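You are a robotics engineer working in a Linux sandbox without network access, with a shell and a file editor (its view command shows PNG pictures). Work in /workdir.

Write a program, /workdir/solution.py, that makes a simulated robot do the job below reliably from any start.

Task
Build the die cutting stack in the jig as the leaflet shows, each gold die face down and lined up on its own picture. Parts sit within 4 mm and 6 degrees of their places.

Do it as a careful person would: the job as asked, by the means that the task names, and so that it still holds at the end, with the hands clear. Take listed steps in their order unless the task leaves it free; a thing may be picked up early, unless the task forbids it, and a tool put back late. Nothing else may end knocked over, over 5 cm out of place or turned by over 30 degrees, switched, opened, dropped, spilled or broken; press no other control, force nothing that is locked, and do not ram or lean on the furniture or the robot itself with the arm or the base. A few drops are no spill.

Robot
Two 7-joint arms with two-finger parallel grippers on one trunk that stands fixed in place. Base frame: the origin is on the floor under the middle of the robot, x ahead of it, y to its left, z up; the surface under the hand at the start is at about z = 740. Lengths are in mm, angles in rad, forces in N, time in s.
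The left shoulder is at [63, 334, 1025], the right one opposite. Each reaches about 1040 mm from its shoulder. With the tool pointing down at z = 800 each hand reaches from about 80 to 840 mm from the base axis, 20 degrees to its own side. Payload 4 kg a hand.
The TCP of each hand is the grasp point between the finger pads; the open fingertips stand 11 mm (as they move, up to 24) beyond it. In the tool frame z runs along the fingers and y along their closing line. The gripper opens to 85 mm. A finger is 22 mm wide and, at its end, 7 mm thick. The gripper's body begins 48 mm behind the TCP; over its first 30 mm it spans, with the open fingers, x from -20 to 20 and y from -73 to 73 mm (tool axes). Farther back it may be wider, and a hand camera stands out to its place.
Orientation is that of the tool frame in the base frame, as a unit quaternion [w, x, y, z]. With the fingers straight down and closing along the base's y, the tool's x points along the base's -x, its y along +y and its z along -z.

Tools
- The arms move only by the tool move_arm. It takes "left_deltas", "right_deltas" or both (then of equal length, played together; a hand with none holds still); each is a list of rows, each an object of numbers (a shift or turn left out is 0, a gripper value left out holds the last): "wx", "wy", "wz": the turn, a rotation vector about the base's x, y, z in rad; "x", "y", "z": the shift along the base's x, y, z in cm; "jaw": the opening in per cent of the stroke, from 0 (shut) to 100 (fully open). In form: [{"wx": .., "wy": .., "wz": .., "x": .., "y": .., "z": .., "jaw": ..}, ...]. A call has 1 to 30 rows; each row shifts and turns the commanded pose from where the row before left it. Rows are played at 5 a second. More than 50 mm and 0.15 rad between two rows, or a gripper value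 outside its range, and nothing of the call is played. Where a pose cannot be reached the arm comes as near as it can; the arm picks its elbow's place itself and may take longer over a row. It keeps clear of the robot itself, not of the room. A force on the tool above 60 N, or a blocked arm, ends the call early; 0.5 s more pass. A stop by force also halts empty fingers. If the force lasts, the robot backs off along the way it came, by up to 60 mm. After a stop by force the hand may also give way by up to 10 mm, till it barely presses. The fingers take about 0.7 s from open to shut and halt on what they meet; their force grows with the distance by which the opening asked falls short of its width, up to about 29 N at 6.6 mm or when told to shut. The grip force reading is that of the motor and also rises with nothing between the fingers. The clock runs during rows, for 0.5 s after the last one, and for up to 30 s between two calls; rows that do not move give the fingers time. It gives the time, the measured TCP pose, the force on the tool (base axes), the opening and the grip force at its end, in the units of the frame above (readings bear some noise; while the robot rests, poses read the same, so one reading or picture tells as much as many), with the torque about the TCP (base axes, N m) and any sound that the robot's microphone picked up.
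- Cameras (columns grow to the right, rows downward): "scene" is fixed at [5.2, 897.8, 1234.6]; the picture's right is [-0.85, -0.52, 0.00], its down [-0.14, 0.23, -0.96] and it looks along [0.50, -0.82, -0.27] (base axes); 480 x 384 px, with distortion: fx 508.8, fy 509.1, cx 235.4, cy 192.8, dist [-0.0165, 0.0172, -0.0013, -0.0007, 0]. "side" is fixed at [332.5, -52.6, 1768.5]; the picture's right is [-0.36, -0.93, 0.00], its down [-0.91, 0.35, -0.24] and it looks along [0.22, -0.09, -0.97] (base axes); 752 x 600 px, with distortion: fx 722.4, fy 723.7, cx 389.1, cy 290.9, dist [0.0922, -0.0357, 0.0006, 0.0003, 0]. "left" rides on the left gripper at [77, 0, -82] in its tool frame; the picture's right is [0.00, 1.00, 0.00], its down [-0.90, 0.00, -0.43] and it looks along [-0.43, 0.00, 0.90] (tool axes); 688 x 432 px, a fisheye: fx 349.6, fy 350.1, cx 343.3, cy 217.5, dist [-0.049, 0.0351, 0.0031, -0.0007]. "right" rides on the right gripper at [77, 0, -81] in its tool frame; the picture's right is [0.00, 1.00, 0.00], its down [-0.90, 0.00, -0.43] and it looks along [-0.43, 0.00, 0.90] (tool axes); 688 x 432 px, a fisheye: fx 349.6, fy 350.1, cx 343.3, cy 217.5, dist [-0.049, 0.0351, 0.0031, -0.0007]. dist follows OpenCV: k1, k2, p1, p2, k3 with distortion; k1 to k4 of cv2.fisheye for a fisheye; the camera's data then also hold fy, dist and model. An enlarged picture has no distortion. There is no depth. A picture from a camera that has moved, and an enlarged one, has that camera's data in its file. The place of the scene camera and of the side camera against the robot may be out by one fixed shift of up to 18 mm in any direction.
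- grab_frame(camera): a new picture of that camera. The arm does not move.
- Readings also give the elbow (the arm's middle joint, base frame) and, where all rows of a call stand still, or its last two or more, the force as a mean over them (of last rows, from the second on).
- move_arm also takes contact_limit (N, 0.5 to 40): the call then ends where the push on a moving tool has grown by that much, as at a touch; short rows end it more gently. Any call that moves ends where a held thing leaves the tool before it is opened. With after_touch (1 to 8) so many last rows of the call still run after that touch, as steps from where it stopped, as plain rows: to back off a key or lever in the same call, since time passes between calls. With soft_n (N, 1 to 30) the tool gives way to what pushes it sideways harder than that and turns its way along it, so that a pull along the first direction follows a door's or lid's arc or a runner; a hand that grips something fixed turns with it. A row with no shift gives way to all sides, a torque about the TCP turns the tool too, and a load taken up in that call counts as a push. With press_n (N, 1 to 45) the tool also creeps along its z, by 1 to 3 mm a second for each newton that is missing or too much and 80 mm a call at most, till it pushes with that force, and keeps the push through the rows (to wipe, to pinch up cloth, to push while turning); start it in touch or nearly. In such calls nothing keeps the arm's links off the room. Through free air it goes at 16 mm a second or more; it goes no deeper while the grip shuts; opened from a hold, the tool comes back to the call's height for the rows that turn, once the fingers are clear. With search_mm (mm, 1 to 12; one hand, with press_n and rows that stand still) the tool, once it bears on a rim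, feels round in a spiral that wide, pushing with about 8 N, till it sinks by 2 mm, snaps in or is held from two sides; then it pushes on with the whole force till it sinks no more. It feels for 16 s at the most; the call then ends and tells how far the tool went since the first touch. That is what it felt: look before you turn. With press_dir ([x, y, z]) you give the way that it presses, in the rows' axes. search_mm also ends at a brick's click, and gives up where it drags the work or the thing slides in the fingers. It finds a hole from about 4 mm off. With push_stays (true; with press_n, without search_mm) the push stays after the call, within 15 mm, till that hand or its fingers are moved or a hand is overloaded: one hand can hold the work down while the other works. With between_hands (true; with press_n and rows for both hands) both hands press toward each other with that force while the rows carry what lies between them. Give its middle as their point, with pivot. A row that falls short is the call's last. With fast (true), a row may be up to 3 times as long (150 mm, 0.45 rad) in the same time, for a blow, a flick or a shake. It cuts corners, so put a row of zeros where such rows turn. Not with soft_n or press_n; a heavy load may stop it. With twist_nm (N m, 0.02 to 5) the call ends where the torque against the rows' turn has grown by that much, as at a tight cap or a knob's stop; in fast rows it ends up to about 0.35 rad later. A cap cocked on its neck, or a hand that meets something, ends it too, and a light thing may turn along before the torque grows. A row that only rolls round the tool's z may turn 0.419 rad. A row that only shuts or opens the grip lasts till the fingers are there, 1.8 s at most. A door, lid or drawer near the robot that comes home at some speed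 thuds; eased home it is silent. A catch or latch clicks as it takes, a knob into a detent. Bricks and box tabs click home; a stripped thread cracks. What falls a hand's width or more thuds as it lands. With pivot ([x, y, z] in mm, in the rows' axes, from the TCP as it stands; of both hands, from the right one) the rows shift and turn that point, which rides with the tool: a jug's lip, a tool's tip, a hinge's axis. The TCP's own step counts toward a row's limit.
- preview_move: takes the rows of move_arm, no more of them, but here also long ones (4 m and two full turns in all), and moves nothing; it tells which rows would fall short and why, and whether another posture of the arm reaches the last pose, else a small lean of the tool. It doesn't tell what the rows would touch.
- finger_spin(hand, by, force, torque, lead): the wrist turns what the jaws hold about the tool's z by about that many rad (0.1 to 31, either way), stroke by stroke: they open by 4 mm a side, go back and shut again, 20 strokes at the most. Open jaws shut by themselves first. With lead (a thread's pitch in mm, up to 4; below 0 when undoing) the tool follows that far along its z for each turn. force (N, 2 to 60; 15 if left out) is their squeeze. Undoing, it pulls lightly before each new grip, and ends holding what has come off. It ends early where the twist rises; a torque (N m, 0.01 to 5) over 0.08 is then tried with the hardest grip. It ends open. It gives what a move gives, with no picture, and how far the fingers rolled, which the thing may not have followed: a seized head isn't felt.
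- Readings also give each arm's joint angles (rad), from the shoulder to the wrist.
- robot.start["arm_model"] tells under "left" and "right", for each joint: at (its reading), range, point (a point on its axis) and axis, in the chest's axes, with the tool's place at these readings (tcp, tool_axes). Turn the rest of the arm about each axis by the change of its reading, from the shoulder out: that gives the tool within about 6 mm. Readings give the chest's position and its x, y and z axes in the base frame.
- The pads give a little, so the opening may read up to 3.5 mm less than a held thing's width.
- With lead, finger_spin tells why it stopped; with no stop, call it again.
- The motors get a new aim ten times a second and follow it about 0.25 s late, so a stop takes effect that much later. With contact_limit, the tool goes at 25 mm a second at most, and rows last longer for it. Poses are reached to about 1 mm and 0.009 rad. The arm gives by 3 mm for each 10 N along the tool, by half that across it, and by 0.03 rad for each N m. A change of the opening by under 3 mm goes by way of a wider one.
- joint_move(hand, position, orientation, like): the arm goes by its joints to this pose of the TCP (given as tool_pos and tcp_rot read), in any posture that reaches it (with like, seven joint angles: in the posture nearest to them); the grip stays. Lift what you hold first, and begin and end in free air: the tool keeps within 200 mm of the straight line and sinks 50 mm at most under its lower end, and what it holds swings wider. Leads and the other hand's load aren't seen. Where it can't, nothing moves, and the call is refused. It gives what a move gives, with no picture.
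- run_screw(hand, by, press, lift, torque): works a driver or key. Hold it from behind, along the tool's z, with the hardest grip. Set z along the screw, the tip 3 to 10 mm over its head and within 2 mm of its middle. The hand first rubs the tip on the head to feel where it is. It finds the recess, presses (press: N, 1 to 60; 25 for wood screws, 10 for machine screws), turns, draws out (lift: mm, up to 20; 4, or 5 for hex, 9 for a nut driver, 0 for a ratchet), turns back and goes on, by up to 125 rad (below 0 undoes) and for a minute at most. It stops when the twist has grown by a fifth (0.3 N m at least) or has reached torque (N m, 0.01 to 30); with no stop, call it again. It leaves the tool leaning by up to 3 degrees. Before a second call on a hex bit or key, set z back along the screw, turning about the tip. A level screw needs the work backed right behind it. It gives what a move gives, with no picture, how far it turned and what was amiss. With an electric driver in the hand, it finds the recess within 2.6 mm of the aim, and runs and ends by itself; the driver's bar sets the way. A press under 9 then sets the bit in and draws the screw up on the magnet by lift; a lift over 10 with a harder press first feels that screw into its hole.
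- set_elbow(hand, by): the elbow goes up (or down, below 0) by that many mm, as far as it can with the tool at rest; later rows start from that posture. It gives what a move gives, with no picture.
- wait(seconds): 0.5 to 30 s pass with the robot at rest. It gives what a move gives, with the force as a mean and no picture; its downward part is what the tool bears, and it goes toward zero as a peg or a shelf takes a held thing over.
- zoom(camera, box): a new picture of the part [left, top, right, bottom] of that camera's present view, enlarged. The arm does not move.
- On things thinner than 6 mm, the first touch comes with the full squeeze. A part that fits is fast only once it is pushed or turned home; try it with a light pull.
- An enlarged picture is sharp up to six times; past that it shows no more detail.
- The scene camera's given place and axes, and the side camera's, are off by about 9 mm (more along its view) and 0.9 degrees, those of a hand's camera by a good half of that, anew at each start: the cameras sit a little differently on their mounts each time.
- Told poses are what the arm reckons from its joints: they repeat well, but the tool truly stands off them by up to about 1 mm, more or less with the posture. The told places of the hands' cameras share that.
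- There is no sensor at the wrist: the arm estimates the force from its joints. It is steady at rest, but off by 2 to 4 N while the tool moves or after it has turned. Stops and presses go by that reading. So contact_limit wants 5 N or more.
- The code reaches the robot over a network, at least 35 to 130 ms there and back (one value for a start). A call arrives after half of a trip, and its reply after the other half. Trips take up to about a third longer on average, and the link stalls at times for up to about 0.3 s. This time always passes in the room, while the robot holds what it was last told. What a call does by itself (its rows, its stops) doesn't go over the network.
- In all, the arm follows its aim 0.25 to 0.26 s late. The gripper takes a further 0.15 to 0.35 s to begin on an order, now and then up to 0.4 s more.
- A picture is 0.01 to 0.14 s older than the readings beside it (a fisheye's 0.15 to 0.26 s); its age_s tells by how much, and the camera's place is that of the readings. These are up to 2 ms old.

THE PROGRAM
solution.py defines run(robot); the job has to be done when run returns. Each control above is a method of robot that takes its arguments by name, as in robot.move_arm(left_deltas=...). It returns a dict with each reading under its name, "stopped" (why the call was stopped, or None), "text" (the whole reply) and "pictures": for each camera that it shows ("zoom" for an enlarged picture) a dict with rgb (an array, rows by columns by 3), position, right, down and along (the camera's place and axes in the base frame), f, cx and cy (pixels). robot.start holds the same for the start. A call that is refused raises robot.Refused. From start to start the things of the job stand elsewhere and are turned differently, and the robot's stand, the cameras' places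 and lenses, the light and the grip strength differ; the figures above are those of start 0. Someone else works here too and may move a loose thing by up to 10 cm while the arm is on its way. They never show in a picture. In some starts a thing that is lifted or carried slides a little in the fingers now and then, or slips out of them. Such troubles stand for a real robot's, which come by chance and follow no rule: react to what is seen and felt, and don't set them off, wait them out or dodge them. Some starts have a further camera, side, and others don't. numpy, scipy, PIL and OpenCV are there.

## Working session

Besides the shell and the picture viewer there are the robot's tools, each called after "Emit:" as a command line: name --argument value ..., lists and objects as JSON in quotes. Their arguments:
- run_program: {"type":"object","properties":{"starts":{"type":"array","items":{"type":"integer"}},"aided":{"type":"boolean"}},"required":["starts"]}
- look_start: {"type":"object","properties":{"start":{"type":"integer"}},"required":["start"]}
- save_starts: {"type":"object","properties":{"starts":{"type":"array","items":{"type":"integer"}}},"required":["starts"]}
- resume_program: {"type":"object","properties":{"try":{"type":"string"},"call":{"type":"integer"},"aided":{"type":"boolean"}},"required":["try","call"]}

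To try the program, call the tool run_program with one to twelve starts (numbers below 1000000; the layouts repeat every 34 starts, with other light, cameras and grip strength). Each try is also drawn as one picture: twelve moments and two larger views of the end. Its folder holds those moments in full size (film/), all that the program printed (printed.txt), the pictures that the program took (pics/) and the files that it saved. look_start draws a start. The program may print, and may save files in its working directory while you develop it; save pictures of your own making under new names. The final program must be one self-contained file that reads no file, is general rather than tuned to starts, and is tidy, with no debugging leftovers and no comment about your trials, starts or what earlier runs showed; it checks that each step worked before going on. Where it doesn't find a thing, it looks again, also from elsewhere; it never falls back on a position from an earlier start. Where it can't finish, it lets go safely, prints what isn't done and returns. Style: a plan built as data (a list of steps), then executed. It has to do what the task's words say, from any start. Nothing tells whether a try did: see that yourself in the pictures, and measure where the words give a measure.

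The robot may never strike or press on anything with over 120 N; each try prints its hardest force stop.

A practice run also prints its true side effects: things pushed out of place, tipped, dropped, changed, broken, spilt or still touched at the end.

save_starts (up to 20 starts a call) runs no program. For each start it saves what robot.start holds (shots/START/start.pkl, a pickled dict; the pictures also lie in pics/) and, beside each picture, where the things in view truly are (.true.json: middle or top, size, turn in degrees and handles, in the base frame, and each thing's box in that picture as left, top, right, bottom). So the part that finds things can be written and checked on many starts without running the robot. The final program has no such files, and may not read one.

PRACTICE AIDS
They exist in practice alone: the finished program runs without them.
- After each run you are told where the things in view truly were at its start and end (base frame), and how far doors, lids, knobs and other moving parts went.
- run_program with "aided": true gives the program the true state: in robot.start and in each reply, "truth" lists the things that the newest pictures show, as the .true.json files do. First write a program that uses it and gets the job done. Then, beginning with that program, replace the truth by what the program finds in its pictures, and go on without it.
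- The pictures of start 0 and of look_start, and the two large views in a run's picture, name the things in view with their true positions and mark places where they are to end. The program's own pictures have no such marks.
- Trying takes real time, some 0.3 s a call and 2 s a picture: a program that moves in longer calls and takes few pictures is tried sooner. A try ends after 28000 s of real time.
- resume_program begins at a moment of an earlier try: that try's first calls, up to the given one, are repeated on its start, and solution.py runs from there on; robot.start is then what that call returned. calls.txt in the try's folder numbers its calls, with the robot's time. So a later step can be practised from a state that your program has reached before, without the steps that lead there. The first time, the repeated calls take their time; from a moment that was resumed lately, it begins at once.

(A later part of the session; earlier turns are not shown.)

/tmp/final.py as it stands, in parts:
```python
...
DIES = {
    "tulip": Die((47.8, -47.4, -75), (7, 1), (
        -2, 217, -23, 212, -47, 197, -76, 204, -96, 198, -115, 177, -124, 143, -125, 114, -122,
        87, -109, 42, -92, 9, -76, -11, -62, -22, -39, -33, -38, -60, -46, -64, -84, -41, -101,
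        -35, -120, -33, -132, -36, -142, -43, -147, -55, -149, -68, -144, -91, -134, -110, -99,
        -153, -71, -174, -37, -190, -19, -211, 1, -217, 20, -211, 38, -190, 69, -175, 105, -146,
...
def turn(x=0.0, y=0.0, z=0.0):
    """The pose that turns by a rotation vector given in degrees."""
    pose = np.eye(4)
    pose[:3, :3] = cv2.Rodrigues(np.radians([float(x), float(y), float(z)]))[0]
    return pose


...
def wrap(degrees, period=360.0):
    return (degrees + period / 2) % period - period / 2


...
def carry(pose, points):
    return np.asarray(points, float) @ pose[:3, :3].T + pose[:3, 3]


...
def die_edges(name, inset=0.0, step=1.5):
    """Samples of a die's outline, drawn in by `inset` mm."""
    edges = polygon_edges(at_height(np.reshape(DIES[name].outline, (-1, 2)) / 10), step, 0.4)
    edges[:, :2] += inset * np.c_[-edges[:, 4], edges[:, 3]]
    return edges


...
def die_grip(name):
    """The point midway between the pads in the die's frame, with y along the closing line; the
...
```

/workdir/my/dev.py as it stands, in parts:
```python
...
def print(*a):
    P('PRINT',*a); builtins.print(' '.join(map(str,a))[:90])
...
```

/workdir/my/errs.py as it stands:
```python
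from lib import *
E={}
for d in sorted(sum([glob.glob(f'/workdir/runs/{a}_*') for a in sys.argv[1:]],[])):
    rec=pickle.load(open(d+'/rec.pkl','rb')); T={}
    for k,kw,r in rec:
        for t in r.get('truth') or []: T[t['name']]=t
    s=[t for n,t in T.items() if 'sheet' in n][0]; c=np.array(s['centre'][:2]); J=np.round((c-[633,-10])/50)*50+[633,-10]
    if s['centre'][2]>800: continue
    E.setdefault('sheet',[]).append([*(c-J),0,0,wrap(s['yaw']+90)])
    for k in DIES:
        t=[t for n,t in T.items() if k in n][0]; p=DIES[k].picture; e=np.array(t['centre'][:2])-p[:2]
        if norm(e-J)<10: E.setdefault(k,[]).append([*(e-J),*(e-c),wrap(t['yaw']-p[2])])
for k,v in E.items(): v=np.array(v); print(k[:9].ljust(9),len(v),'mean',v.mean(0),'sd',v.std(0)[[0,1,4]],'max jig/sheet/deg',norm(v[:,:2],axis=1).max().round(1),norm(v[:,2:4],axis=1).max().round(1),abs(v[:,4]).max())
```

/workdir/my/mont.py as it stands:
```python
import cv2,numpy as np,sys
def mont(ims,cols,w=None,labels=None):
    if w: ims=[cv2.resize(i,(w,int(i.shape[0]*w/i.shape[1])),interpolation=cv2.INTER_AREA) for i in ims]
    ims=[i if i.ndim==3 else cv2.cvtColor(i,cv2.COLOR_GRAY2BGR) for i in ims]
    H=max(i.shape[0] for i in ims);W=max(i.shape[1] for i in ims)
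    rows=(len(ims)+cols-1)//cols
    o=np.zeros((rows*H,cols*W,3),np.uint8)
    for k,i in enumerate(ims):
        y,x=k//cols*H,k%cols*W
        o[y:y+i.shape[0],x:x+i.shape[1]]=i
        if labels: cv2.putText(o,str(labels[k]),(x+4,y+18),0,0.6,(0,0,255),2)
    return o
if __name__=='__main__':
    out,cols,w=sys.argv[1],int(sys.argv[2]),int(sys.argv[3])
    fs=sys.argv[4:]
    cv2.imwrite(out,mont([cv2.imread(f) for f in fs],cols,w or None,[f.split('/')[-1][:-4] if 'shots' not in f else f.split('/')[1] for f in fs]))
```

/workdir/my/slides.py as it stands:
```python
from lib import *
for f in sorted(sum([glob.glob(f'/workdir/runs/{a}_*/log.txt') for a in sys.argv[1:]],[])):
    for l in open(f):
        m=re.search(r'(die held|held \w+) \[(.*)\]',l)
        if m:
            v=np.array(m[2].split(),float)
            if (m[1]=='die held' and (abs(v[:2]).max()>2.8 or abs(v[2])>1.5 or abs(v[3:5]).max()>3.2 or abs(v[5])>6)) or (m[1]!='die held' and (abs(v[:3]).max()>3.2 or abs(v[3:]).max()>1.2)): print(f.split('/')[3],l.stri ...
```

Emit:
run_program --starts '[56,57,59,60,61,62,63,65,66,69,76,84]' --aided true

```text
start 56: the program ran to its end; ended at 635 s after 347 calls; force stops 0; side effects: none; picture: runs/032_start56/film.png
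truly, at the start (base frame, mm): green cutting plate middle [599.0, 152.0, 827.0], turned -94.0 degrees; garden topper sheet middle [596.0, 102.0, 826.0], turned -94.0 degrees; wild rose die middle [410.0, -422.0, 776.0], turned -81.0 degrees; butterfly die middle [601.0, -327.0, 776.0], turned -156.0 degrees; tulip die middle [430.0, -353.0, 776.0], turned -81.0 degrees; heart die middle [483.0, -441.0, 776.0], turned -133.0 degrees; teacup die middle [451.0, -284.0, 776.0], turned -71.0 degrees; bow die middle [505.0, -374.0, 776.0], turned -121.0 degrees; bluebird die middle [561.0, -467.0, 776.0], turned -86.0 degrees; oak leaf die middle [524.0, -305.0, 776.0], turned -101.0 degrees; gift tag die middle [582.0, -397.0, 776.0], turned -116.0 degrees; milky shim middle [603.0, 202.0, 827.0], turned -94.0 degrees; green cutting plate middle [606.0, 252.0, 827.0], turned -94.0 degrees; plate rack middle [601.0, 175.0, 759.0], turned -94.0 degrees; die board middle [506.0, -375.0, 758.0], turned -106.0 degrees; die stack leaflet middle [846.0, -77.0, 873.0], turned -90.0 degrees
truly, at the end (base frame, mm): green cutting plate middle [584.0, -60.0, 792.0], turned -90.0 degrees; garden topper sheet middle [582.0, -61.0, 793.0], turned -90.0 degrees; wild rose die middle [630.0, -12.0, 794.0], turned -90.0 degrees; butterfly die middle [631.0, -58.0, 794.0], turned -111.0 degrees; tulip die middle [630.0, -108.0, 794.0], turned -74.0 degrees; heart die middle [580.0, -12.0, 794.0], turned -103.0 degrees; teacup die middle [583.0, -61.0, 794.0], turned -89.0 degrees; bow die middle [583.0, -110.0, 794.0], turned -79.0 degrees; bluebird die middle [533.0, -13.0, 794.0], turned -89.0 degrees; oak leaf die middle [533.0, -60.0, 794.0], turned -126.0 degrees; gift tag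 die middle [536.0, -108.0, 794.0], turned -65.0 degrees; milky shim middle [583.0, -59.0, 795.0], turned -90.0 degrees; green cutting plate middle [583.0, -59.0, 797.0], turned -90.0 degrees; die board middle [506.0, -375.0, 758.0], turned -106.0 degrees; ink cube middle [498.0, -660.0, 750.0], turned -100.0 degrees
The stack is built.

start 57: the program ran to its end; ended at 650 s after 364 calls; force stops 0; side effects: none; picture: runs/032_start57/film.png
truly, at the start (base frame, mm): green cutting plate middle [657.0, 49.0, 827.0], turned -87.0 degrees; garden topper sheet middle [659.0, -1.0, 826.0], turned -87.0 degrees; wild rose die middle [587.0, -583.0, 776.0], turned -53.0 degrees; butterfly die middle [709.0, -408.0, 776.0], turned -128.0 degrees; tulip die middle [572.0, -513.0, 776.0], turned -53.0 degrees; heart die middle [660.0, -565.0, 776.0], turned -105.0 degrees; teacup die middle [557.0, -442.0, 776.0], turned -43.0 degrees; bow die middle [647.0, -495.0, 776.0], turned -93.0 degrees; bluebird die middle [741.0, -549.0, 776.0], turned -58.0 degrees; oak leaf die middle [631.0, -426.0, 776.0], turned -73.0 degrees; gift tag die middle [726.0, -478.0, 776.0], turned -88.0 degrees; milky shim middle [654.0, 99.0, 827.0], turned -87.0 degrees; green cutting plate middle [652.0, 149.0, 827.0], turned -87.0 degrees; die board middle [648.0, -495.0, 758.0], turned -78.0 degrees; plate rack middle [656.0, 71.0, 759.0], turned -87.0 degrees
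truly, at the end (base frame, mm): green cutting plate middle [733.0, -209.0, 792.0], turned -90.0 degrees; garden topper sheet middle [734.0, -210.0, 793.0], turned -90.0 degrees; wild rose die middle [781.0, -161.0, 794.0], turned -92.0 degrees; butterfly die middle [781.0, -208.0, 794.0], turned -110.0 degrees; tulip die middle [782.0, -257.0, 794.0], turned -74.0 degrees; heart die middle [733.0, -161.0, 794.0], turned -102.0 degrees; teacup die middle [735.0, -209.0, 794.0], turned -90.0 degrees; bow die middle [733.0, -258.0, 794.0], turned -79.0 degrees; bluebird die middle [686.0, -163.0, 794.0], turned -90.0 degrees; oak leaf die middle [685.0, -208.0, 794.0], turned -126.0 degrees; gift tag die middle [689.0, -256.0, 794.0], turned -66.0 degrees; milky shim middle [733.0, -209.0, 795.0], turned -90.0 degrees; green cutting plate middle [733.0, -209.0, 797.0], turned -90.0 degrees; die board middle [648.0, -495.0, 758.0], turned -78.0 degrees
The stack is built.

start 59: the program ran to its end; ended at 598 s after 327 calls; force stops 0; side effects: none; picture: runs/032_start59/film.png
truly, at the start (base frame, mm): green cutting plate middle [611.0, 272.0, 827.0], turned -60.0 degrees; garden topper sheet middle [636.0, 228.0, 826.0], turned -60.0 degrees; wild rose die middle [523.0, -322.0, 776.0], turned -68.0 degrees; butterfly die middle [687.0, -185.0, 776.0], turned -143.0 degrees; tulip die middle [527.0, -250.0, 776.0], turned -68.0 degrees; heart die middle [599.0, -324.0, 776.0], turned -120.0 degrees; teacup die middle [531.0, -178.0, 776.0], turned -58.0 degrees; bow die middle [604.0, -253.0, 776.0], turned -108.0 degrees; bluebird die middle [681.0, -330.0, 776.0], turned -73.0 degrees; oak leaf die middle [607.0, -182.0, 776.0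], turned -88.0 degrees; gift tag die middle [685.0, -258.0, 776.0], turned -103.0 degrees; milky shim middle [586.0, 315.0, 827.0], turned -60.0 degrees; green cutting plate middle [561.0, 359.0, 827.0], turned -60.0 degrees; plate rack middle [600.0, 291.0, 759.0], turned -60.0 degrees; die board middle [606.0, -254.0, 758.0], turned -93.0 degrees
truly, at the end (base frame, mm): green cutting plate middle [584.0, -10.0, 792.0], turned -90.0 degrees; garden topper sheet middle [584.0, -10.0, 793.0], turned -90.0 degrees; wild rose die middle [632.0, 39.0, 794.0], turned -91.0 degrees; butterfly die middle [631.0, -6.0, 794.0], turned -110.0 degrees; tulip die middle [632.0, -56.0, 794.0], turned -75.0 degrees; heart die middle [583.0, 41.0, 794.0], turned -102.0 degrees; teacup die middle [583.0, -11.0, 794.0], turned -91.0 degrees; bow die middle [583.0, -58.0, 794.0], turned -80.0 degrees; bluebird die middle [536.0, 37.0, 794.0], turned -91.0 degrees; oak leaf die middle [536.0, -7.0, 794.0], turned -127.0 degrees; gift tag die middle [539.0, -55.0, 794.0], turned -66.0 degrees; milky shim middle [584.0, -9.0, 795.0], turned -90.0 degrees; green cutting plate middle [584.0, -9.0, 797.0], turned -90.0 degrees; ink cube middle [498.0, -610.0, 750.0], turned -100.0 degrees; plate rack middle [599.0, 291.0, 759.0], turned -61.0 degrees; sequin tin middle [608.0, -605.0, 751.0], turned -90.0 degrees
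The stack is built.

start 60: the program ran to its end; ended at 645 s after 342 calls; force stops 0; side effects: none; picture: runs/032_start60/film.png
truly, at the start (base frame, mm): green cutting plate middle [598.0, 62.0, 827.0], turned -60.0 degrees; garden topper sheet middle [623.0, 18.0, 826.0], turned -60.0 degrees; wild rose die middle [520.0, -566.0, 776.0], turned -53.0 degrees; butterfly die middle [643.0, -392.0, 776.0], turned -128.0 degrees; tulip die middle [505.0, -496.0, 776.0], turned -53.0 degrees; heart die middle [593.0, -548.0, 776.0], turned -105.0 degrees; teacup die middle [490.0, -425.0, 776.0], turned -43.0 degrees; bow die middle [580.0, -479.0, 776.0], turned -93.0 degrees; bluebird die middle [674.0, -533.0, 776.0], turned -58.0 degrees; oak leaf die middle [564.0, -409.0, 776.0], turned -73.0 degrees; gift tag die middle [659.0, -462.0, 776.0], turned -88.0 degrees; milky shim middle [573.0, 105.0, 827.0], turned -60.0 degrees; green cutting plate middle [547.0, 148.0, 827.0], turned -60.0 degrees; die board middle [582.0, -479.0, 758.0], turned -78.0 degrees; plate rack middle [586.0, 81.0, 759.0], turned -60.0 degrees; ink cube middle [548.0, -760.0, 750.0], turned -100.0 degrees
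truly, at the end (base frame, mm): green cutting plate middle [634.0, -159.0, 792.0], turned -90.0 degrees; garden topper sheet middle [634.0, -161.0, 793.0], turned -90.0 degrees; wild rose die middle [682.0, -112.0, 794.0], turned -90.0 degrees; butterfly die middle [682.0, -159.0, 794.0], turned -109.0 degrees; tulip die middle [681.0, -209.0, 794.0], turned -75.0 degrees; heart die middle [634.0, -111.0, 794.0], turned -102.0 degrees; teacup die middle [634.0, -162.0, 794.0], turned -90.0 degrees; bow die middle [633.0, -209.0, 794.0], turned -80.0 degrees; bluebird die middle [586.0, -114.0, 794.0], turned -90.0 degrees; oak leaf die middle [584.0, -158.0, 794.0], turned -126.0 degrees; gift tag die middle [589.0, -207.0, 794.0], turned -65.0 degrees; milky shim middle [632.0, -159.0, 795.0], turned -90.0 degrees; green cutting plate middle [634.0, -159.0, 797.0], turned -90.0 degrees; die board middle [582.0, -479.0, 758.0], turned -78.0 degrees
The stack is built.

start 61: the program ran to its end; ended at 652 s after 356 calls; force stops 0; side effects: none; picture: runs/032_start61/film.png
truly, at the start (base frame, mm): green cutting plate middle [693.0, 76.0, 827.0], turned -58.0 degrees; garden topper sheet middle [719.0, 33.0, 826.0], turned -58.0 degrees; wild rose die middle [601.0, -510.0, 776.0], turned -56.0 degrees; butterfly die middle [733.0, -342.0, 776.0], turned -131.0 degrees; tulip die middle [590.0, -439.0, 776.0], turned -56.0 degrees; heart die middle [676.0, -495.0, 776.0], turned -108.0 degrees; teacup die middle [579.0, -367.0, 776.0], turned -46.0 degrees; bow die middle [666.0, -425.0, 776.0], turned -96.0 degrees; bluebird die middle [757.0, -485.0, 776.0], turned -61.0 degrees; oak leaf die middle [654.0, -355.0, 776.0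], turned -76.0 degrees; gift tag die middle [746.0, -413.0, 776.0], turned -91.0 degrees; milky shim middle [667.0, 119.0, 827.0], turned -58.0 degrees; green cutting plate middle [641.0, 161.0, 827.0], turned -58.0 degrees; plate rack middle [681.0, 95.0, 759.0], turned -58.0 degrees; die board middle [668.0, -426.0, 758.0], turned -81.0 degrees
truly, at the end (base frame, mm): green cutting plate middle [683.0, -159.0, 792.0], turned -90.0 degrees; garden topper sheet middle [683.0, -160.0, 793.0], turned -90.0 degrees; wild rose die middle [731.0, -112.0, 794.0], turned -92.0 degrees; butterfly die middle [731.0, -157.0, 794.0], turned -110.0 degrees; tulip die middle [731.0, -208.0, 794.0], turned -74.0 degrees; heart die middle [681.0, -111.0, 794.0], turned -103.0 degrees; teacup die middle [684.0, -159.0, 794.0], turned -90.0 degrees; bow die middle [682.0, -209.0, 794.0], turned -80.0 degrees; bluebird die middle [635.0, -112.0, 794.0], turned -90.0 degrees; oak leaf die middle [635.0, -157.0, 794.0], turned -126.0 degrees; gift tag die middle [636.0, -205.0, 794.0], turned -66.0 degrees; milky shim middle [683.0, -159.0, 795.0], turned -90.0 degrees; green cutting plate middle [683.0, -159.0, 797.0], turned -90.0 degrees; die board middle [668.0, -426.0, 758.0], turned -81.0 degrees
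Trying to check all dies: stopped in row 3 (right hand): the held thing left the tool; the
The stack is built.

start 62: the program ran to its end; ended at 648 s after 354 calls; force stops 0; side effects: none; picture: runs/032_start62/film.png
truly, at the start (base frame, mm): green cutting plate middle [543.0, 299.0, 827.0], turned -101.0 degrees; garden topper sheet middle [533.0, 250.0, 826.0], turned -101.0 degrees; wild rose die middle [461.0, -348.0, 776.0], turned -74.0 degrees; butterfly die middle [638.0, -229.0, 776.0], turned -149.0 degrees; tulip die middle [472.0, -277.0, 776.0], turned -74.0 degrees; heart die middle [536.0, -358.0, 776.0], turned -126.0 degrees; teacup die middle [484.0, -206.0, 776.0], turned -64.0 degrees; bow die middle [549.0, -288.0, 776.0], turned -114.0 degrees; bluebird die middle [617.0, -373.0, 776.0], turned -79.0 degrees; oak leaf die middle [559.0, -218.0, 776.0], turned -94.0 degrees; gift tag die middle [629.0, -301.0, 776.0], turned -109.0 degrees; milky shim middle [552.0, 348.0, 827.0], turned -101.0 degrees; green cutting plate middle [561.0, 397.0, 827.0], turned -101.0 degrees; die board middle [550.0, -289.0, 758.0], turned -99.0 degrees; plate rack middle [547.0, 321.0, 759.0], turned -101.0 degrees
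truly, at the end (base frame, mm): green cutting plate middle [582.0, -9.0, 792.0], turned -90.0 degrees; garden topper sheet middle [582.0, -9.0, 793.0], turned -90.0 degrees; wild rose die middle [629.0, 39.0, 794.0], turned -91.0 degrees; butterfly die middle [630.0, -7.0, 794.0], turned -110.0 degrees; tulip die middle [629.0, -56.0, 794.0], turned -75.0 degrees; heart die middle [579.0, 41.0, 794.0], turned -102.0 degrees; teacup die middle [583.0, -8.0, 794.0], turned -90.0 degrees; bow die middle [581.0, -59.0, 794.0], turned -79.0 degrees; bluebird die middle [677.0, -360.0, 740.0], turned -88.0 degrees; oak leaf die middle [534.0, -7.0, 794.0], turned -126.0 degrees; gift tag die middle [535.0, -56.0, 794.0], turned -63.0 degrees; milky shim middle [552.0, 348.0, 827.0], turned -101.0 degrees; green cutting plate middle [561.0, 397.0, 827.0], turned -101.0 degrees; plate rack middle [547.0, 321.0, 759.0], turned -101.0 degrees; ink cube middle [498.0, -610.0, 750.0], turned -100.0 degrees; die board middle [549.0, -290.0, 758.0], turned -99.0 degrees
Trying to lay the bottom plate: the green plate is no longer where it was
Trying to lay the bottom plate: the green plate is no longer where it was
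Trying to lay the bottom plate: the green plate is no longer where it was
Trying to set the bluebird die on its picture: stopped in row 6 (right hand): the held thi
Trying to set the bluebird die on its picture: the bluebird die was not found
Trying to set the bluebird die on its picture: the bluebird die was not found
Trying to set the bluebird die on its picture: the bluebird die was not found
Not done: set the bluebird die on its picture; check all dies; lay the shim; seat the shim

start 63: the program ran to its end; ended at 606 s after 336 calls; force stops 0; side effects: none; picture: runs/032_start63/film.png
truly, at the start (base frame, mm): green cutting plate middle [602.0, 164.0, 827.0], turned -86.0 degrees; garden topper sheet middle [605.0, 114.0, 826.0], turned -86.0 degrees; wild rose die middle [506.0, -426.0, 776.0], turned -67.0 degrees; butterfly die middle [668.0, -286.0, 776.0], turned -142.0 degrees; tulip die middle [509.0, -354.0, 776.0], turned -67.0 degrees; heart die middle [582.0, -426.0, 776.0], turned -119.0 degrees; teacup die middle [512.0, -282.0, 776.0], turned -57.0 degrees; bow die middle [587.0, -356.0, 776.0], turned -107.0 degrees; bluebird die middle [664.0, -431.0, 776.0], turned -72.0 degrees; oak leaf die middle [588.0, -284.0, 776.0], turned -87.0 degrees; gift tag die middle [667.0, -359.0, 776.0], turned -102.0 degrees; milky shim middle [598.0, 214.0, 827.0], turned -86.0 degrees; green cutting plate middle [595.0, 264.0, 827.0], turned -86.0 degrees; die board middle [588.0, -356.0, 758.0], turned -92.0 degrees; plate rack middle [600.0, 186.0, 759.0], turned -86.0 degrees; ink cube middle [548.0, -710.0, 750.0], turned -100.0 degrees
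truly, at the end (base frame, mm): green cutting plate middle [633.0, -109.0, 792.0], turned -90.0 degrees; garden topper sheet middle [633.0, -110.0, 793.0], turned -90.0 degrees; wild rose die middle [681.0, -61.0, 794.0], turned -90.0 degrees; butterfly die middle [681.0, -107.0, 794.0], turned -110.0 degrees; tulip die middle [682.0, -157.0, 794.0], turned -73.0 degrees; heart die middle [632.0, -60.0, 794.0], turned -103.0 degrees; teacup die middle [632.0, -110.0, 794.0], turned -88.0 degrees; bow die middle [633.0, -158.0, 794.0], turned -80.0 degrees; bluebird die middle [585.0, -62.0, 794.0], turned -91.0 degrees; oak leaf die middle [585.0, -108.0, 794.0], turned -123.0 degrees; gift tag die middle [589.0, -157.0, 794.0], turned -65.0 degrees; milky shim middle [633.0, -109.0, 795.0], turned -90.0 degrees; green cutting plate middle [632.0, -109.0, 797.0], turned -90.0 degrees; die board middle [588.0, -356.0, 758.0], turned -92.0 degrees
The stack is built.

start 65: the program ran to its end; ended at 630 s after 341 calls; force stops 0; side effects: none; picture: runs/032_start65/film.png
truly, at the start (base frame, mm): green cutting plate middle [565.0, 143.0, 827.0], turned -122.0 degrees; garden topper sheet middle [539.0, 101.0, 826.0], turned -122.0 degrees; wild rose die middle [582.0, -490.0, 776.0], turned -65.0 degrees; butterfly die middle [738.0, -344.0, 776.0], turned -140.0 degrees; tulip die middle [582.0, -418.0, 776.0], turned -65.0 degrees; heart die middle [657.0, -487.0, 776.0], turned -117.0 degrees; teacup die middle [582.0, -346.0, 776.0], turned -55.0 degrees; bow die middle [659.0, -417.0, 776.0], turned -105.0 degrees; bluebird die middle [739.0, -489.0, 776.0], turned -70.0 degrees; oak leaf die middle [658.0, -345.0, 776.0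], turned -85.0 degrees; gift tag die middle [740.0, -417.0, 776.0], turned -100.0 degrees; milky shim middle [591.0, 186.0, 827.0], turned -122.0 degrees; green cutting plate middle [618.0, 228.0, 827.0], turned -122.0 degrees; plate rack middle [577.0, 162.0, 759.0], turned -122.0 degrees; die board middle [660.0, -417.0, 758.0], turned -90.0 degrees
truly, at the end (base frame, mm): green cutting plate middle [633.0, -109.0, 792.0], turned -90.0 degrees; garden topper sheet middle [633.0, -110.0, 793.0], turned -90.0 degrees; wild rose die middle [680.0, -61.0, 794.0], turned -90.0 degrees; butterfly die middle [681.0, -107.0, 794.0], turned -110.0 degrees; tulip die middle [681.0, -157.0, 794.0], turned -75.0 degrees; heart die middle [630.0, -62.0, 794.0], turned -102.0 degrees; teacup die middle [634.0, -110.0, 794.0], turned -90.0 degrees; bow die middle [634.0, -159.0, 794.0], turned -80.0 degrees; bluebird die middle [584.0, -63.0, 794.0], turned -89.0 degrees; oak leaf die middle [585.0, -108.0, 794.0], turned -126.0 degrees; gift tag die middle [587.0, -156.0, 794.0], turned -64.0 degrees; milky shim middle [632.0, -109.0, 795.0], turned -90.0 degrees; green cutting plate middle [633.0, -109.0, 797.0], turned -90.0 degrees; die board middle [660.0, -417.0, 758.0], turned -90.0 degrees
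The stack is built.

start 66: the program ran to its end; ended at 599 s after 329 calls; force stops 0; side effects: none; picture: runs/032_start66/film.png
truly, at the start (base frame, mm): green cutting plate middle [647.0, 120.0, 827.0], turned -76.0 degrees; garden topper sheet middle [659.0, 71.0, 826.0], turned -76.0 degrees; wild rose die middle [494.0, -443.0, 776.0], turned -78.0 degrees; butterfly die middle [679.0, -338.0, 776.0], turned -153.0 degrees; tulip die middle [510.0, -373.0, 776.0], turned -78.0 degrees; heart die middle [568.0, -458.0, 776.0], turned -130.0 degrees; teacup die middle [527.0, -303.0, 776.0], turned -68.0 degrees; bow die middle [586.0, -390.0, 776.0], turned -118.0 degrees; bluebird die middle [647.0, -479.0, 776.0], turned -83.0 degrees; oak leaf die middle [601.0, -320.0, 776.0], turned -98.0 degrees; gift tag die middle [664.0, -409.0, 776.0], turned -113.0 degrees; milky shim middle [635.0, 168.0, 827.0], turned -76.0 degrees; green cutting plate middle [623.0, 217.0, 827.0], turned -76.0 degrees; die board middle [587.0, -391.0, 758.0], turned -103.0 degrees; plate rack middle [642.0, 142.0, 759.0], turned -76.0 degrees
truly, at the end (base frame, mm): green cutting plate middle [633.0, -109.0, 792.0], turned -90.0 degrees; garden topper sheet middle [633.0, -111.0, 793.0], turned -90.0 degrees; wild rose die middle [681.0, -62.0, 794.0], turned -92.0 degrees; butterfly die middle [681.0, -108.0, 794.0], turned -111.0 degrees; tulip die middle [681.0, -158.0, 794.0], turned -74.0 degrees; heart die middle [632.0, -62.0, 794.0], turned -102.0 degrees; teacup die middle [633.0, -110.0, 794.0], turned -90.0 degrees; bow die middle [633.0, -158.0, 794.0], turned -80.0 degrees; bluebird die middle [584.0, -64.0, 794.0], turned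 -90.0 degrees; oak leaf die middle [584.0, -109.0, 794.0], turned -126.0 degrees; gift tag die middle [587.0, -157.0, 794.0], turned -65.0 degrees; milky shim middle [633.0, -109.0, 795.0], turned -90.0 degrees; green cutting plate middle [632.0, -109.0, 797.0], turned -90.0 degrees; die board middle [587.0, -391.0, 758.0], turned -103.0 degrees
The stack is built.

start 69: the program ran to its end; ended at 606 s after 329 calls; force stops 0; side effects: none; picture: runs/032_start69/film.png
truly, at the start (base frame, mm): green cutting plate middle [710.0, 177.0, 827.0], turned -61.0 degrees; garden topper sheet middle [734.0, 133.0, 826.0], turned -61.0 degrees; wild rose die middle [602.0, -402.0, 776.0], turned -66.0 degrees; butterfly die middle [760.0, -259.0, 776.0], turned -141.0 degrees; tulip die middle [603.0, -330.0, 776.0], turned -66.0 degrees; heart die middle [678.0, -401.0, 776.0], turned -118.0 degrees; teacup die middle [604.0, -258.0, 776.0], turned -56.0 degrees; bow die middle [680.0, -330.0, 776.0], turned -106.0 degrees; bluebird die middle [760.0, -404.0, 776.0], turned -71.0 degrees; oak leaf die middle [680.0, -259.0, 776.0], turned -86.0 degrees; gift tag die middle [761.0, -332.0, 776.0], turned -101.0 degrees; milky shim middle [686.0, 221.0, 827.0], turned -61.0 degrees; green cutting plate middle [662.0, 264.0, 827.0], turned -61.0 degrees; die board middle [682.0, -331.0, 758.0], turned -91.0 degrees; plate rack middle [699.0, 196.0, 759.0], turned -61.0 degrees
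truly, at the end (base frame, mm): green cutting plate middle [733.0, -109.0, 792.0], turned -90.0 degrees; garden topper sheet middle [732.0, -110.0, 793.0], turned -90.0 degrees; wild rose die middle [781.0, -62.0, 794.0], turned -92.0 degrees; butterfly die middle [780.0, -107.0, 794.0], turned -109.0 degrees; tulip die middle [781.0, -157.0, 794.0], turned -74.0 degrees; heart die middle [731.0, -62.0, 794.0], turned -103.0 degrees; teacup die middle [733.0, -109.0, 794.0], turned -90.0 degrees; bow die middle [733.0, -160.0, 794.0], turned -79.0 degrees; bluebird die middle [684.0, -62.0, 794.0], turned -90.0 degrees; oak leaf die middle [684.0, -107.0, 794.0], turned -127.0 degrees; gift tag die middle [687.0, -157.0, 794.0], turned -62.0 degrees; milky shim middle [733.0, -109.0, 795.0], turned -90.0 degrees; green cutting plate middle [733.0, -109.0, 797.0], turned -90.0 degrees
The stack is built.

start 76: the program ran to its end; ended at 616 s after 328 calls; force stops 0; side effects: none; picture: runs/032_start76/film.png
truly, at the start (base frame, mm): green cutting plate middle [684.0, 245.0, 827.0], turned -71.0 degrees; garden topper sheet middle [700.0, 198.0, 826.0], turned -71.0 degrees; wild rose die middle [582.0, -309.0, 776.0], turned -83.0 degrees; butterfly die middle [776.0, -220.0, 776.0], turned -158.0 degrees; tulip die middle [605.0, -241.0, 776.0], turned -83.0 degrees; heart die middle [655.0, -330.0, 776.0], turned -135.0 degrees; teacup die middle [628.0, -172.0, 776.0], turned -73.0 degrees; bow die middle [679.0, -264.0, 776.0], turned -123.0 degrees; bluebird die middle [732.0, -358.0, 776.0], turned -88.0 degrees; oak leaf die middle [700.0, -196.0, 776.0], turned -103.0 degrees; gift tag die middle [755.0, -289.0,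 776.0], turned -118.0 degrees; milky shim middle [668.0, 292.0, 827.0], turned -71.0 degrees; green cutting plate middle [652.0, 340.0, 827.0], turned -71.0 degrees; plate rack middle [677.0, 266.0, 759.0], turned -71.0 degrees
truly, at the end (base frame, mm): green cutting plate middle [734.0, -9.0, 792.0], turned -90.0 degrees; garden topper sheet middle [733.0, -10.0, 793.0], turned -90.0 degrees; wild rose die middle [779.0, 39.0, 794.0], turned -92.0 degrees; butterfly die middle [781.0, -7.0, 794.0], turned -109.0 degrees; tulip die middle [781.0, -57.0, 794.0], turned -73.0 degrees; heart die middle [731.0, 40.0, 794.0], turned -103.0 degrees; teacup die middle [732.0, -10.0, 794.0], turned -88.0 degrees; bow die middle [733.0, -59.0, 794.0], turned -79.0 degrees; bluebird die middle [684.0, 39.0, 794.0], turned -91.0 degrees; oak leaf die middle [684.0, -8.0, 794.0], turned -126.0 degrees; gift tag die middle [686.0, -56.0, 794.0], turned -67.0 degrees; milky shim middle [734.0, -9.0, 795.0], turned -90.0 degrees; green cutting plate middle [733.0, -9.0, 797.0], turned -90.0 degrees
The stack is built.

start 84: the program ran to its end; ended at 583 s after 327 calls; force stops 0; side effects: none; picture: runs/032_start84/film.png
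truly, at the start (base frame, mm): green cutting plate middle [672.0, 140.0, 827.0], turned -103.0 degrees; garden topper sheet middle [661.0, 91.0, 826.0], turned -103.0 degrees; wild rose die middle [575.0, -434.0, 776.0], turned -67.0 degrees; butterfly die middle [736.0, -295.0, 776.0], turned -142.0 degrees; tulip die middle [577.0, -362.0, 776.0], turned -67.0 degrees; heart die middle [650.0, -434.0, 776.0], turned -119.0 degrees; teacup die middle [580.0, -290.0, 776.0], turned -57.0 degrees; bow die middle [655.0, -364.0, 776.0], turned -107.0 degrees; bluebird die middle [732.0, -440.0, 776.0], turned -72.0 degrees; oak leaf die middle [656.0, -293.0, 776.0], turned -87.0 degrees; gift tag die middle [735.0, -367.0, 776.0], turned -102.0 degrees; milky shim middle [683.0, 189.0, 827.0], turned -103.0 degrees; green cutting plate middle [694.0, 238.0, 827.0], turned -103.0 degrees; die board middle [656.0, -364.0, 758.0], turned -92.0 degrees; plate rack middle [677.0, 162.0, 759.0], turned -103.0 degrees
truly, at the end (base frame, mm): green cutting plate middle [683.0, -59.0, 792.0], turned -90.0 degrees; garden topper sheet middle [683.0, -59.0, 793.0], turned -90.0 degrees; wild rose die middle [731.0, -11.0, 794.0], turned -90.0 degrees; butterfly die middle [730.0, -58.0, 794.0], turned -111.0 degrees; tulip die middle [730.0, -106.0, 794.0], turned -74.0 degrees; heart die middle [681.0, -9.0, 794.0], turned -102.0 degrees; teacup die middle [683.0, -60.0, 794.0], turned -91.0 degrees; bow die middle [683.0, -107.0, 794.0], turned -79.0 degrees; bluebird die middle [635.0, -11.0, 794.0], turned -92.0 degrees; oak leaf die middle [635.0, -58.0, 794.0], turned -126.0 degrees; gift tag die middle [637.0, -106.0, 794.0], turned -64.0 degrees; milky shim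 middle [683.0, -59.0, 795.0], turned -90.0 degrees; green cutting plate middle [683.0, -59.0, 797.0], turned -90.0 degrees; die board middle [656.0, -365.0, 758.0], turned -92.0 degrees
The stack is built.
```

```bash
cd /workdir && python3 my/errs.py 032 | cut -c1-130; python3 my/slides.py 032 | grep -v "die held.*\-[67]\.[0-9 ]*\] 2[23]" | cut -c1-120; grep -h "NOTE\|STOP" runs/032*/log.txt | cut -c1-160; grep -B5 "STOP" runs/032_start62/log.txt runs/032_start61/log.txt | cut -c17-130; sed -n 4,32p runs/032_start62/log.txt | cut -c1-130; cat > my/t.py <<'EOF'
from lib import *
ims=[]
for n in DIES:
    F,w,op=die_grip(n); p=carry(inv(F),die_edges(n,step=.3)[:,:3]); im=np.full((280,280,3),255,np.uint8); s=5
    q=(p[:,:2]*[s,-s]+140).astype(np.int32); cv2.fillPoly(im,[q],(60,180,220))
    for k in (1,-1): cv2.rectangle(im,(140-55,int(140+k*w/2*s)),(140+55,int(140+k*(w/2+7)*s)),(0,0,0),1)
    ims.append(im)
ims.append(ims[0]*0)
cv2.imwrite('/tmp/a.png',np.vstack([np.hstack(ims[:5]),np.hstack(ims[5:])]))
EOF
python3 my/t.py; grep -h -A9 "STEP.*set the blueb" runs/03[02]*/log.txt | grep "die held" | cut -c15-70 | paste - - - 
```

```text
sheet     12 mean [ 0.   -0.08  0.    0.    0.  ] sd [0.71 0.64 0.  ] max jig/sheet/deg 1.4 0.0 0.0
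tulip     12 mean [0.12 0.23 0.12 0.32 0.83] sd [0.86 0.9  0.69] max jig/sheet/deg 2.3 1.4 2.0
butterfly 12 mean [0.53 0.48 0.53 0.57 0.  ] sd [0.55 0.76 0.71] max jig/sheet/deg 2.0 1.9 1.0
wild rose 12 mean [ 0.07  0.48  0.07  0.57 -1.  ] sd [0.94 0.49 0.91] max jig/sheet/deg 1.8 1.8 2.0
bow       12 mean [ 0.03 -0.07  0.03  0.02  0.5 ] sd [0.69 0.85 0.5 ] max jig/sheet/deg 1.8 1.8 1.0
teacup    12 mean [0.25 0.08 0.25 0.17 0.25] sd [0.83 1.04 0.92] max jig/sheet/deg 2.2 1.4 2.0
heart     12 mean [-0.18 -0.07 -0.18  0.02 -0.42] sd [1.38 1.18 0.49] max jig/sheet/deg 3.1 2.1 1.0
gift tag  12 mean [0.45 0.27 0.45 0.35 0.17] sd [1.36 0.85 1.34] max jig/sheet/deg 2.7 2.2 3.0
oak leaf  12 mean [-0.1  -0.12 -0.1  -0.03 -0.92] sd [0.76 0.86 0.95] max jig/sheet/deg 2.7 1.8 2.0
bluebird  11 mean [-0.17 -0.15 -0.26  0.04 -0.27] sd [0.96 0.99 0.86] max jig/sheet/deg 2.0 1.7 2.0
032_start59 83 held left [-4.38  1.38  0.88 -0.08  0.11 -0.98] 0.99 0.4
032_start59 266 held left [-5.1   3.02 -0.9   0.49 -0.12 -0.41] 1.0 0.8
032_start63 277 held left [-5.15 -0.4   1.58  0.07 -0.01  0.2 ] 1.0 0.7
032_start65 314 held left [-3.67  1.43  0.55  0.87  0.47 -0.35] 1.0 3.1
032_start69 47 held left [-3.53  1.48  0.15  0.41  0.46 -0.41] 0.97 3.2
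032_start69 83 held left [-1.58 -0.95  3.41 -0.44 -0.02 -0.36] 0.99 0.4
032_start76 47 held left [-1.01  4.75 -0.38 -0.22  0.03  0.13] 1.0 3.1
032_start76 54 held right [ 3.4  -3.81  1.77 -0.03 -0.24 -0.24] 1.0 3.1
032_start76 301 held left [ 0.56  4.46  0.34 -0.19 -0.07  0.27] 1.0 3.1
  STOP 260 move_arm stopped in row 3 (right hand): the held thing left the tool; the commanded pose is now the measured one
  STOP 286 move_arm stopped in row 6 (right hand): the held thing left the tool; the commanded pose is now the measured one
/log.txt-STEP 279 set the bluebird die on its picture 505.5 34.67
/log.txt-  279 spot bluebird [ 72.94 -81.98 -78.95] 1.0 True
/log.txt-  281 spot bluebird [ 1.79 -0.52  0.21] 1.0 True
/log.txt-  284 spot bluebird [-0.75 -0.12  0.22] 0.96 True
/log.txt-  285 die grip 24.13 22.1 11.1
/log.txt:  STOP 286 move_arm stopped in row 6 (right hand): the held thing left the tool; the commanded pose is no

/log.txt-  253 spot bluebird [-1.31  0.3   0.35] 1.0 True
/log.txt-  253 die check bluebird [-1.31  0.3   0.35]
/log.txt-  254 spot tulip [ 0.67 -2.06  1.75] 1.0 True
/log.txt-  254 die set tulip [ 0.67 -2.06  1.75] 1
/log.txt-  258 drag -0.09 0.95 -0.07 [-1.2  0.5  2.2]
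/log.txt:  STOP 260 move_arm stopped in row 3 (right hand): the held thing left the tool; the commanded pose is no
STEP 32 lay the bottom plate 58.8 2.59
  36 standing green plate [-40.86 310.14  37.16] [1.   0.97 1.   1.   1.   1.  ] True
  36 standing green plate [-31.03 358.86  37.27] [1.   1.   0.97 1.   1.   1.  ] False
  36 standing green plate [-21.52 407.94  37.15] [1.   0.99 1.   1.   1.   0.93] True
  36 standing green plate [-56.55 414.48  37.3 ] [0.89 0.82 0.   0.23 0.2  0.3 ] False
  36 standing green plate [ -4.99 303.    37.25] [0.86 0.83 0.   0.   1.   0.37] False
  36 standing green plate [ 16.16 400.25  37.33] [0.85 0.83 0.   0.   0.13 0.03] False
  36 standing green plate [-75.1  309.73  37.81] [0.78 0.85 1.   0.33 0.   0.  ] False
  36 standing green plate [ 14.94 349.96  37.34] [0.82 0.81 0.   0.   0.37 0.  ] False
  39 standing green plate [-40.53 310.89  37.09] [1.  0.4 1.  1.  1.  1. ] False
PRINT Trying to lay the bottom plate: the green plate is no longer where it was
STEP 47 lay the bottom plate 89.7 4.17
  51 standing green plate [-40.51 310.21  37.13] [1.   0.99 1.   1.   1.   1.  ] True
  51 standing green plate [-30.75 358.89  37.27] [1.   1.   0.97 1.   1.   0.97] False
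  51 standing green plate [-21.44 408.02  37.14] [1.   0.99 1.   1.   1.   0.87] True
  51 standing green plate [-56.12 414.52  37.28] [0.89 0.83 0.   0.33 0.07 0.3 ] False
  51 standing green plate [ -5.04 296.85  37.82] [0.79 0.85 0.   0.   1.   0.6 ] False
  51 standing green plate [  8.81 401.8   37.3 ] [0.89 0.86 0.   0.   0.   0.07] False
  51 standing green plate [-73.85 312.83  37.55] [0.78 0.79 1.   0.23 0.   0.  ] False
  51 standing green plate [-54.38 363.63  37.22] [0.92 0.92 0.23 0.23 0.   0.1 ] False
  54 standing green plate [-40.21 310.78  36.89] [1.   0.86 1.   1.   1.   1.  ] True
  57 standing green plate [-40.27 311.92  36.86] [1.   0.18 1.   1.   0.5  1.  ] False
PRINT Trying to lay the bottom plate: the green plate is no longer where it was
STEP 65 lay the bottom plate 124.7 6.07
  69 standing green plate [-40.52 310.41  37.13] [1.   0.97 1.   1.   1.   1.  ] True
  69 standing green plate [-30.74 359.11  37.3 ] [1.   1.   1.   1.   0.93 1.  ] False
  69 standing green plate [-21.44 408.22  37.13] [1.   0.99 1.   1.   1.   0.93] True
  69 standing green plate [-56.19 414.7   37.28] [0.86 0.83 0.   0.37 0.   0.3 ] False
  69 standing green plate [-74.58 310.26  37.77] [0.79 0.85 1.   0.33 0.07 0.  ] False
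 [ 0.25  0.32  0.64 -0.75  1.74 -5.19] 22.5	 [-0.43  2.04  0.33 -0.69  1.   -2.11] 23.1	 [-0.35  0.62  0.61 -0.81  1.15  0.29] 23.8
 [ 0.21 -1.05  0.34  0.03  1.31 -6.69] 22.3	 [-0.63  1.94  0.4  -0.65  0.69  1.  ] 24.0	 [ 0.19  0.15  0.65 -1.01  1.49 -1.27] 23.6
 [-0.24  0.98  0.37 -0.47  1.12 -1.29] 23.5	 [ 0.74 -1.17  0.31 -0.26  1.25 -0.32] 23.7	 [-0.6   1.68  0.65 -0.71  1.13  1.35] 24.0
 [-0.03 -1.19  0.59 -0.8   1.4  -0.71] 23.6	 [ 0.37  0.76  0.36 -0.58  0.88 -2.33] 23.2	 [ 0.3  -0.32  0.65 -0.84  1.32  5.13] 24.9
 [-0.75  2.06  0.52 -1.12  1.52 -6.36] 22.4	 [-0.92  1.05  0.74 -0.94  1.34  0.92] 24.1	 [ 0.62  0.16  0.81 -0.48  1.32  4.24] 24.8
 [-0.16  1.39  0.22 -0.82  0.84 -1.3 ] 23.7	 [-1.04 -0.61  0.31 -0.65  0.46 -6.69] 22.4	 [-1.04  0.36  0.63 -0.76  1.2   0.06] 23.6
 [-0.12  0.91  0.28 -0.52  1.11 -6.06] 22.5	 [ 0.2   1.29  0.36 -0.62  0.69  2.58] 24.3	 [-3.13  0.02  0.46 -0.86  0.88 -7.94] 22.0
 [-0.68  0.71  0.34 -0.6   0.78  0.29] 23.8	 [ 0.13  0.39  0.62 -0.41  1.23 -3.28] 22.9	grep: warning: stray \ before -
```

View /tmp/a.png

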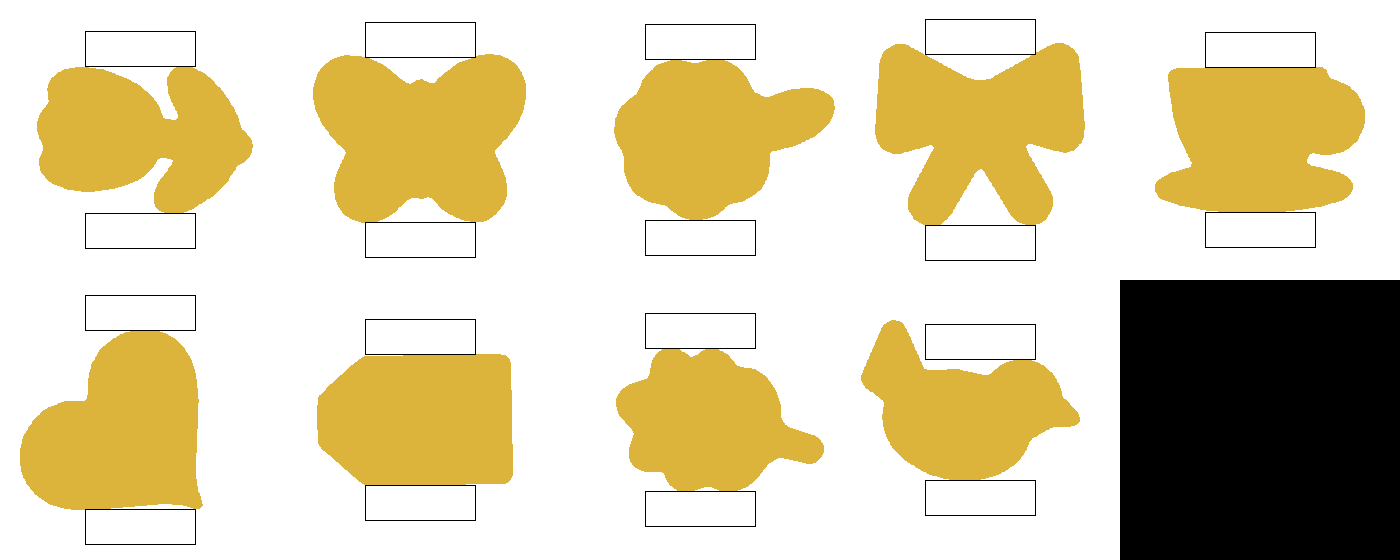

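```bash
cd /workdir && cat > my/grips2.py <<'EOF'
from lib import *
ims=[]
for n in DIES:
    P=die_edges(n,step=.3)[:,:3]; th=np.arange(-10,191); offs=np.arange(-10,11); W=np.zeros((len(th),len(offs)))
    for i,t in enumerate(th):
        x,y,_=carry(turn(z=90-t),P).T
        for j,o in enumerate(offs): W[i,j]=np.ptp(y[abs(x+o)<=11])
    def sc(t,o):
        i,j=t+10,o+10
        lever=min(min(W[i+4,k]-W[i,k],W[i-4,k]-W[i,k]) for k in (j-2,j,j+2))/np.radians(4)
        slide=max(W[i,j]-W[i,j-3],W[i,j]-W[i,j+3])/3
        return lever,slide,W[i,j]
    c=sorted([(sc(t,o)[0]-8*max(0,sc(t,o)[1])-.1*abs(o),t,o) for t in range(180) for o in range(-7,8)],reverse=True); top=[]
    for s,t,o in c:
        if all(abs(wrap(t-u,180))>10 for u,_ in top) and len(top)<4: top.append((t,o))
    print(n,'now',DIES[n].grip,np.array(sc(*DIES[n].grip)),'|',*[f'{g} {np.array(sc(*g))}' for g in top])
    if n in('bluebird','wild rose','oak leaf'):
        for g in top:
            DIES[n]=DIES[n]._replace(grip=g); F,w,op=die_grip(n); p=carry(inv(F),P); im=np.full((240,240,3),255,np.uint8); s=4
            cv2.fillPoly(im,[(p[:,:2]*[s,-s]+120).astype(np.int32)],(60,180,220)); cv2.putText(im,str(g),(3,14),0,.5,(0,0,0))
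            for k in (1,-1): cv2.rectangle(im,(120-44,int(120+k*w/2*s)),(120+44,int(120+k*(w/2+7)*s)),(0,0,0),1)
            ims.append(im)
cv2.imwrite('/tmp/a.png',np.vstack([np.hstack(ims[i:i+4]) for i in (0,4,8)]))
EOF
python3 my/grips2.py
```

```text
tulip now (7, 1) [ 1.4   0.09 29.55] | (173, 2) [ 2.2  0.  29.5] (8, -2) [ 1.92  0.   29.51] (100, 0) [-0.69  0.   42.72] (80, 0) [-1.13  0.   42.7 ]
butterfly now (90, 0) [ 7.29 -0.1  32.99] | (90, 0) [ 7.29 -0.1  32.99] (12, 3) [ 4.2   0.   42.02] (169, -3) [ 3.71  0.01 41.98] (0, 1) [-0.41  0.   42.38]
wild rose now (25, 3) [ 2.43  0.   32.01] | (53, 0) [ 2.63  0.   31.9 ] (26, 0) [ 2.53  0.   32.  ] (77, 5) [ 2.68  0.   31.98] (130, 0) [ 2.16  0.   43.96]
bow now (90, 0) [-9.33 -0.47 34.26] | (177, 0) [ 1.37  0.   41.66] (156, 0) [-0.41  0.   43.42] (24, 0) [-0.58  0.   43.47] (47, 0) [-1.64  0.   46.48]
teacup now (90, 0) [ 7.89  0.01 28.99] | (90, 3) [10.67  0.01 28.96] (171, 4) [ 9.33  0.14 39.42] (24, 0) [-0.53  0.   44.79] (146, 0) [-1.57  0.   43.53]
heart now (44, -1) [-0.69  0.06 35.97] | (44, -3) [ 7.2   0.03 35.87] (91, 0) [ 6.72  0.05 36.36] (136, 2) [ 6.55  0.04 36.1 ] (68, 0) [-1.19  0.   38.16]
gift tag now (0, -1) [12.53  0.01 26.02] | (1, -4) [18.65  0.   25.86] (91, 1) [10.59  0.   38.78] (68, 0) [-1.56  0.   41.69] (114, 0) [-1.56  0.   41.62]
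oak leaf now (15, 4) [ 1.8   0.   28.73] | (167, 0) [ 4.6  0.  28.6] (14, 0) [ 4.59  0.   28.61] (1, 0) [-0.91  0.   29.23] (90, 0) [-1.01  0.   42.6 ]
bluebird now (114, -3) [-14.44   0.    24.13] | (122, -7) [ 2.47  0.03 22.7 ] (0, 0) [-0.42  0.   43.6 ] (157, 2) [-0.8   0.   38.08] (12, 0) [-1.41  0.   44.4 ]
```

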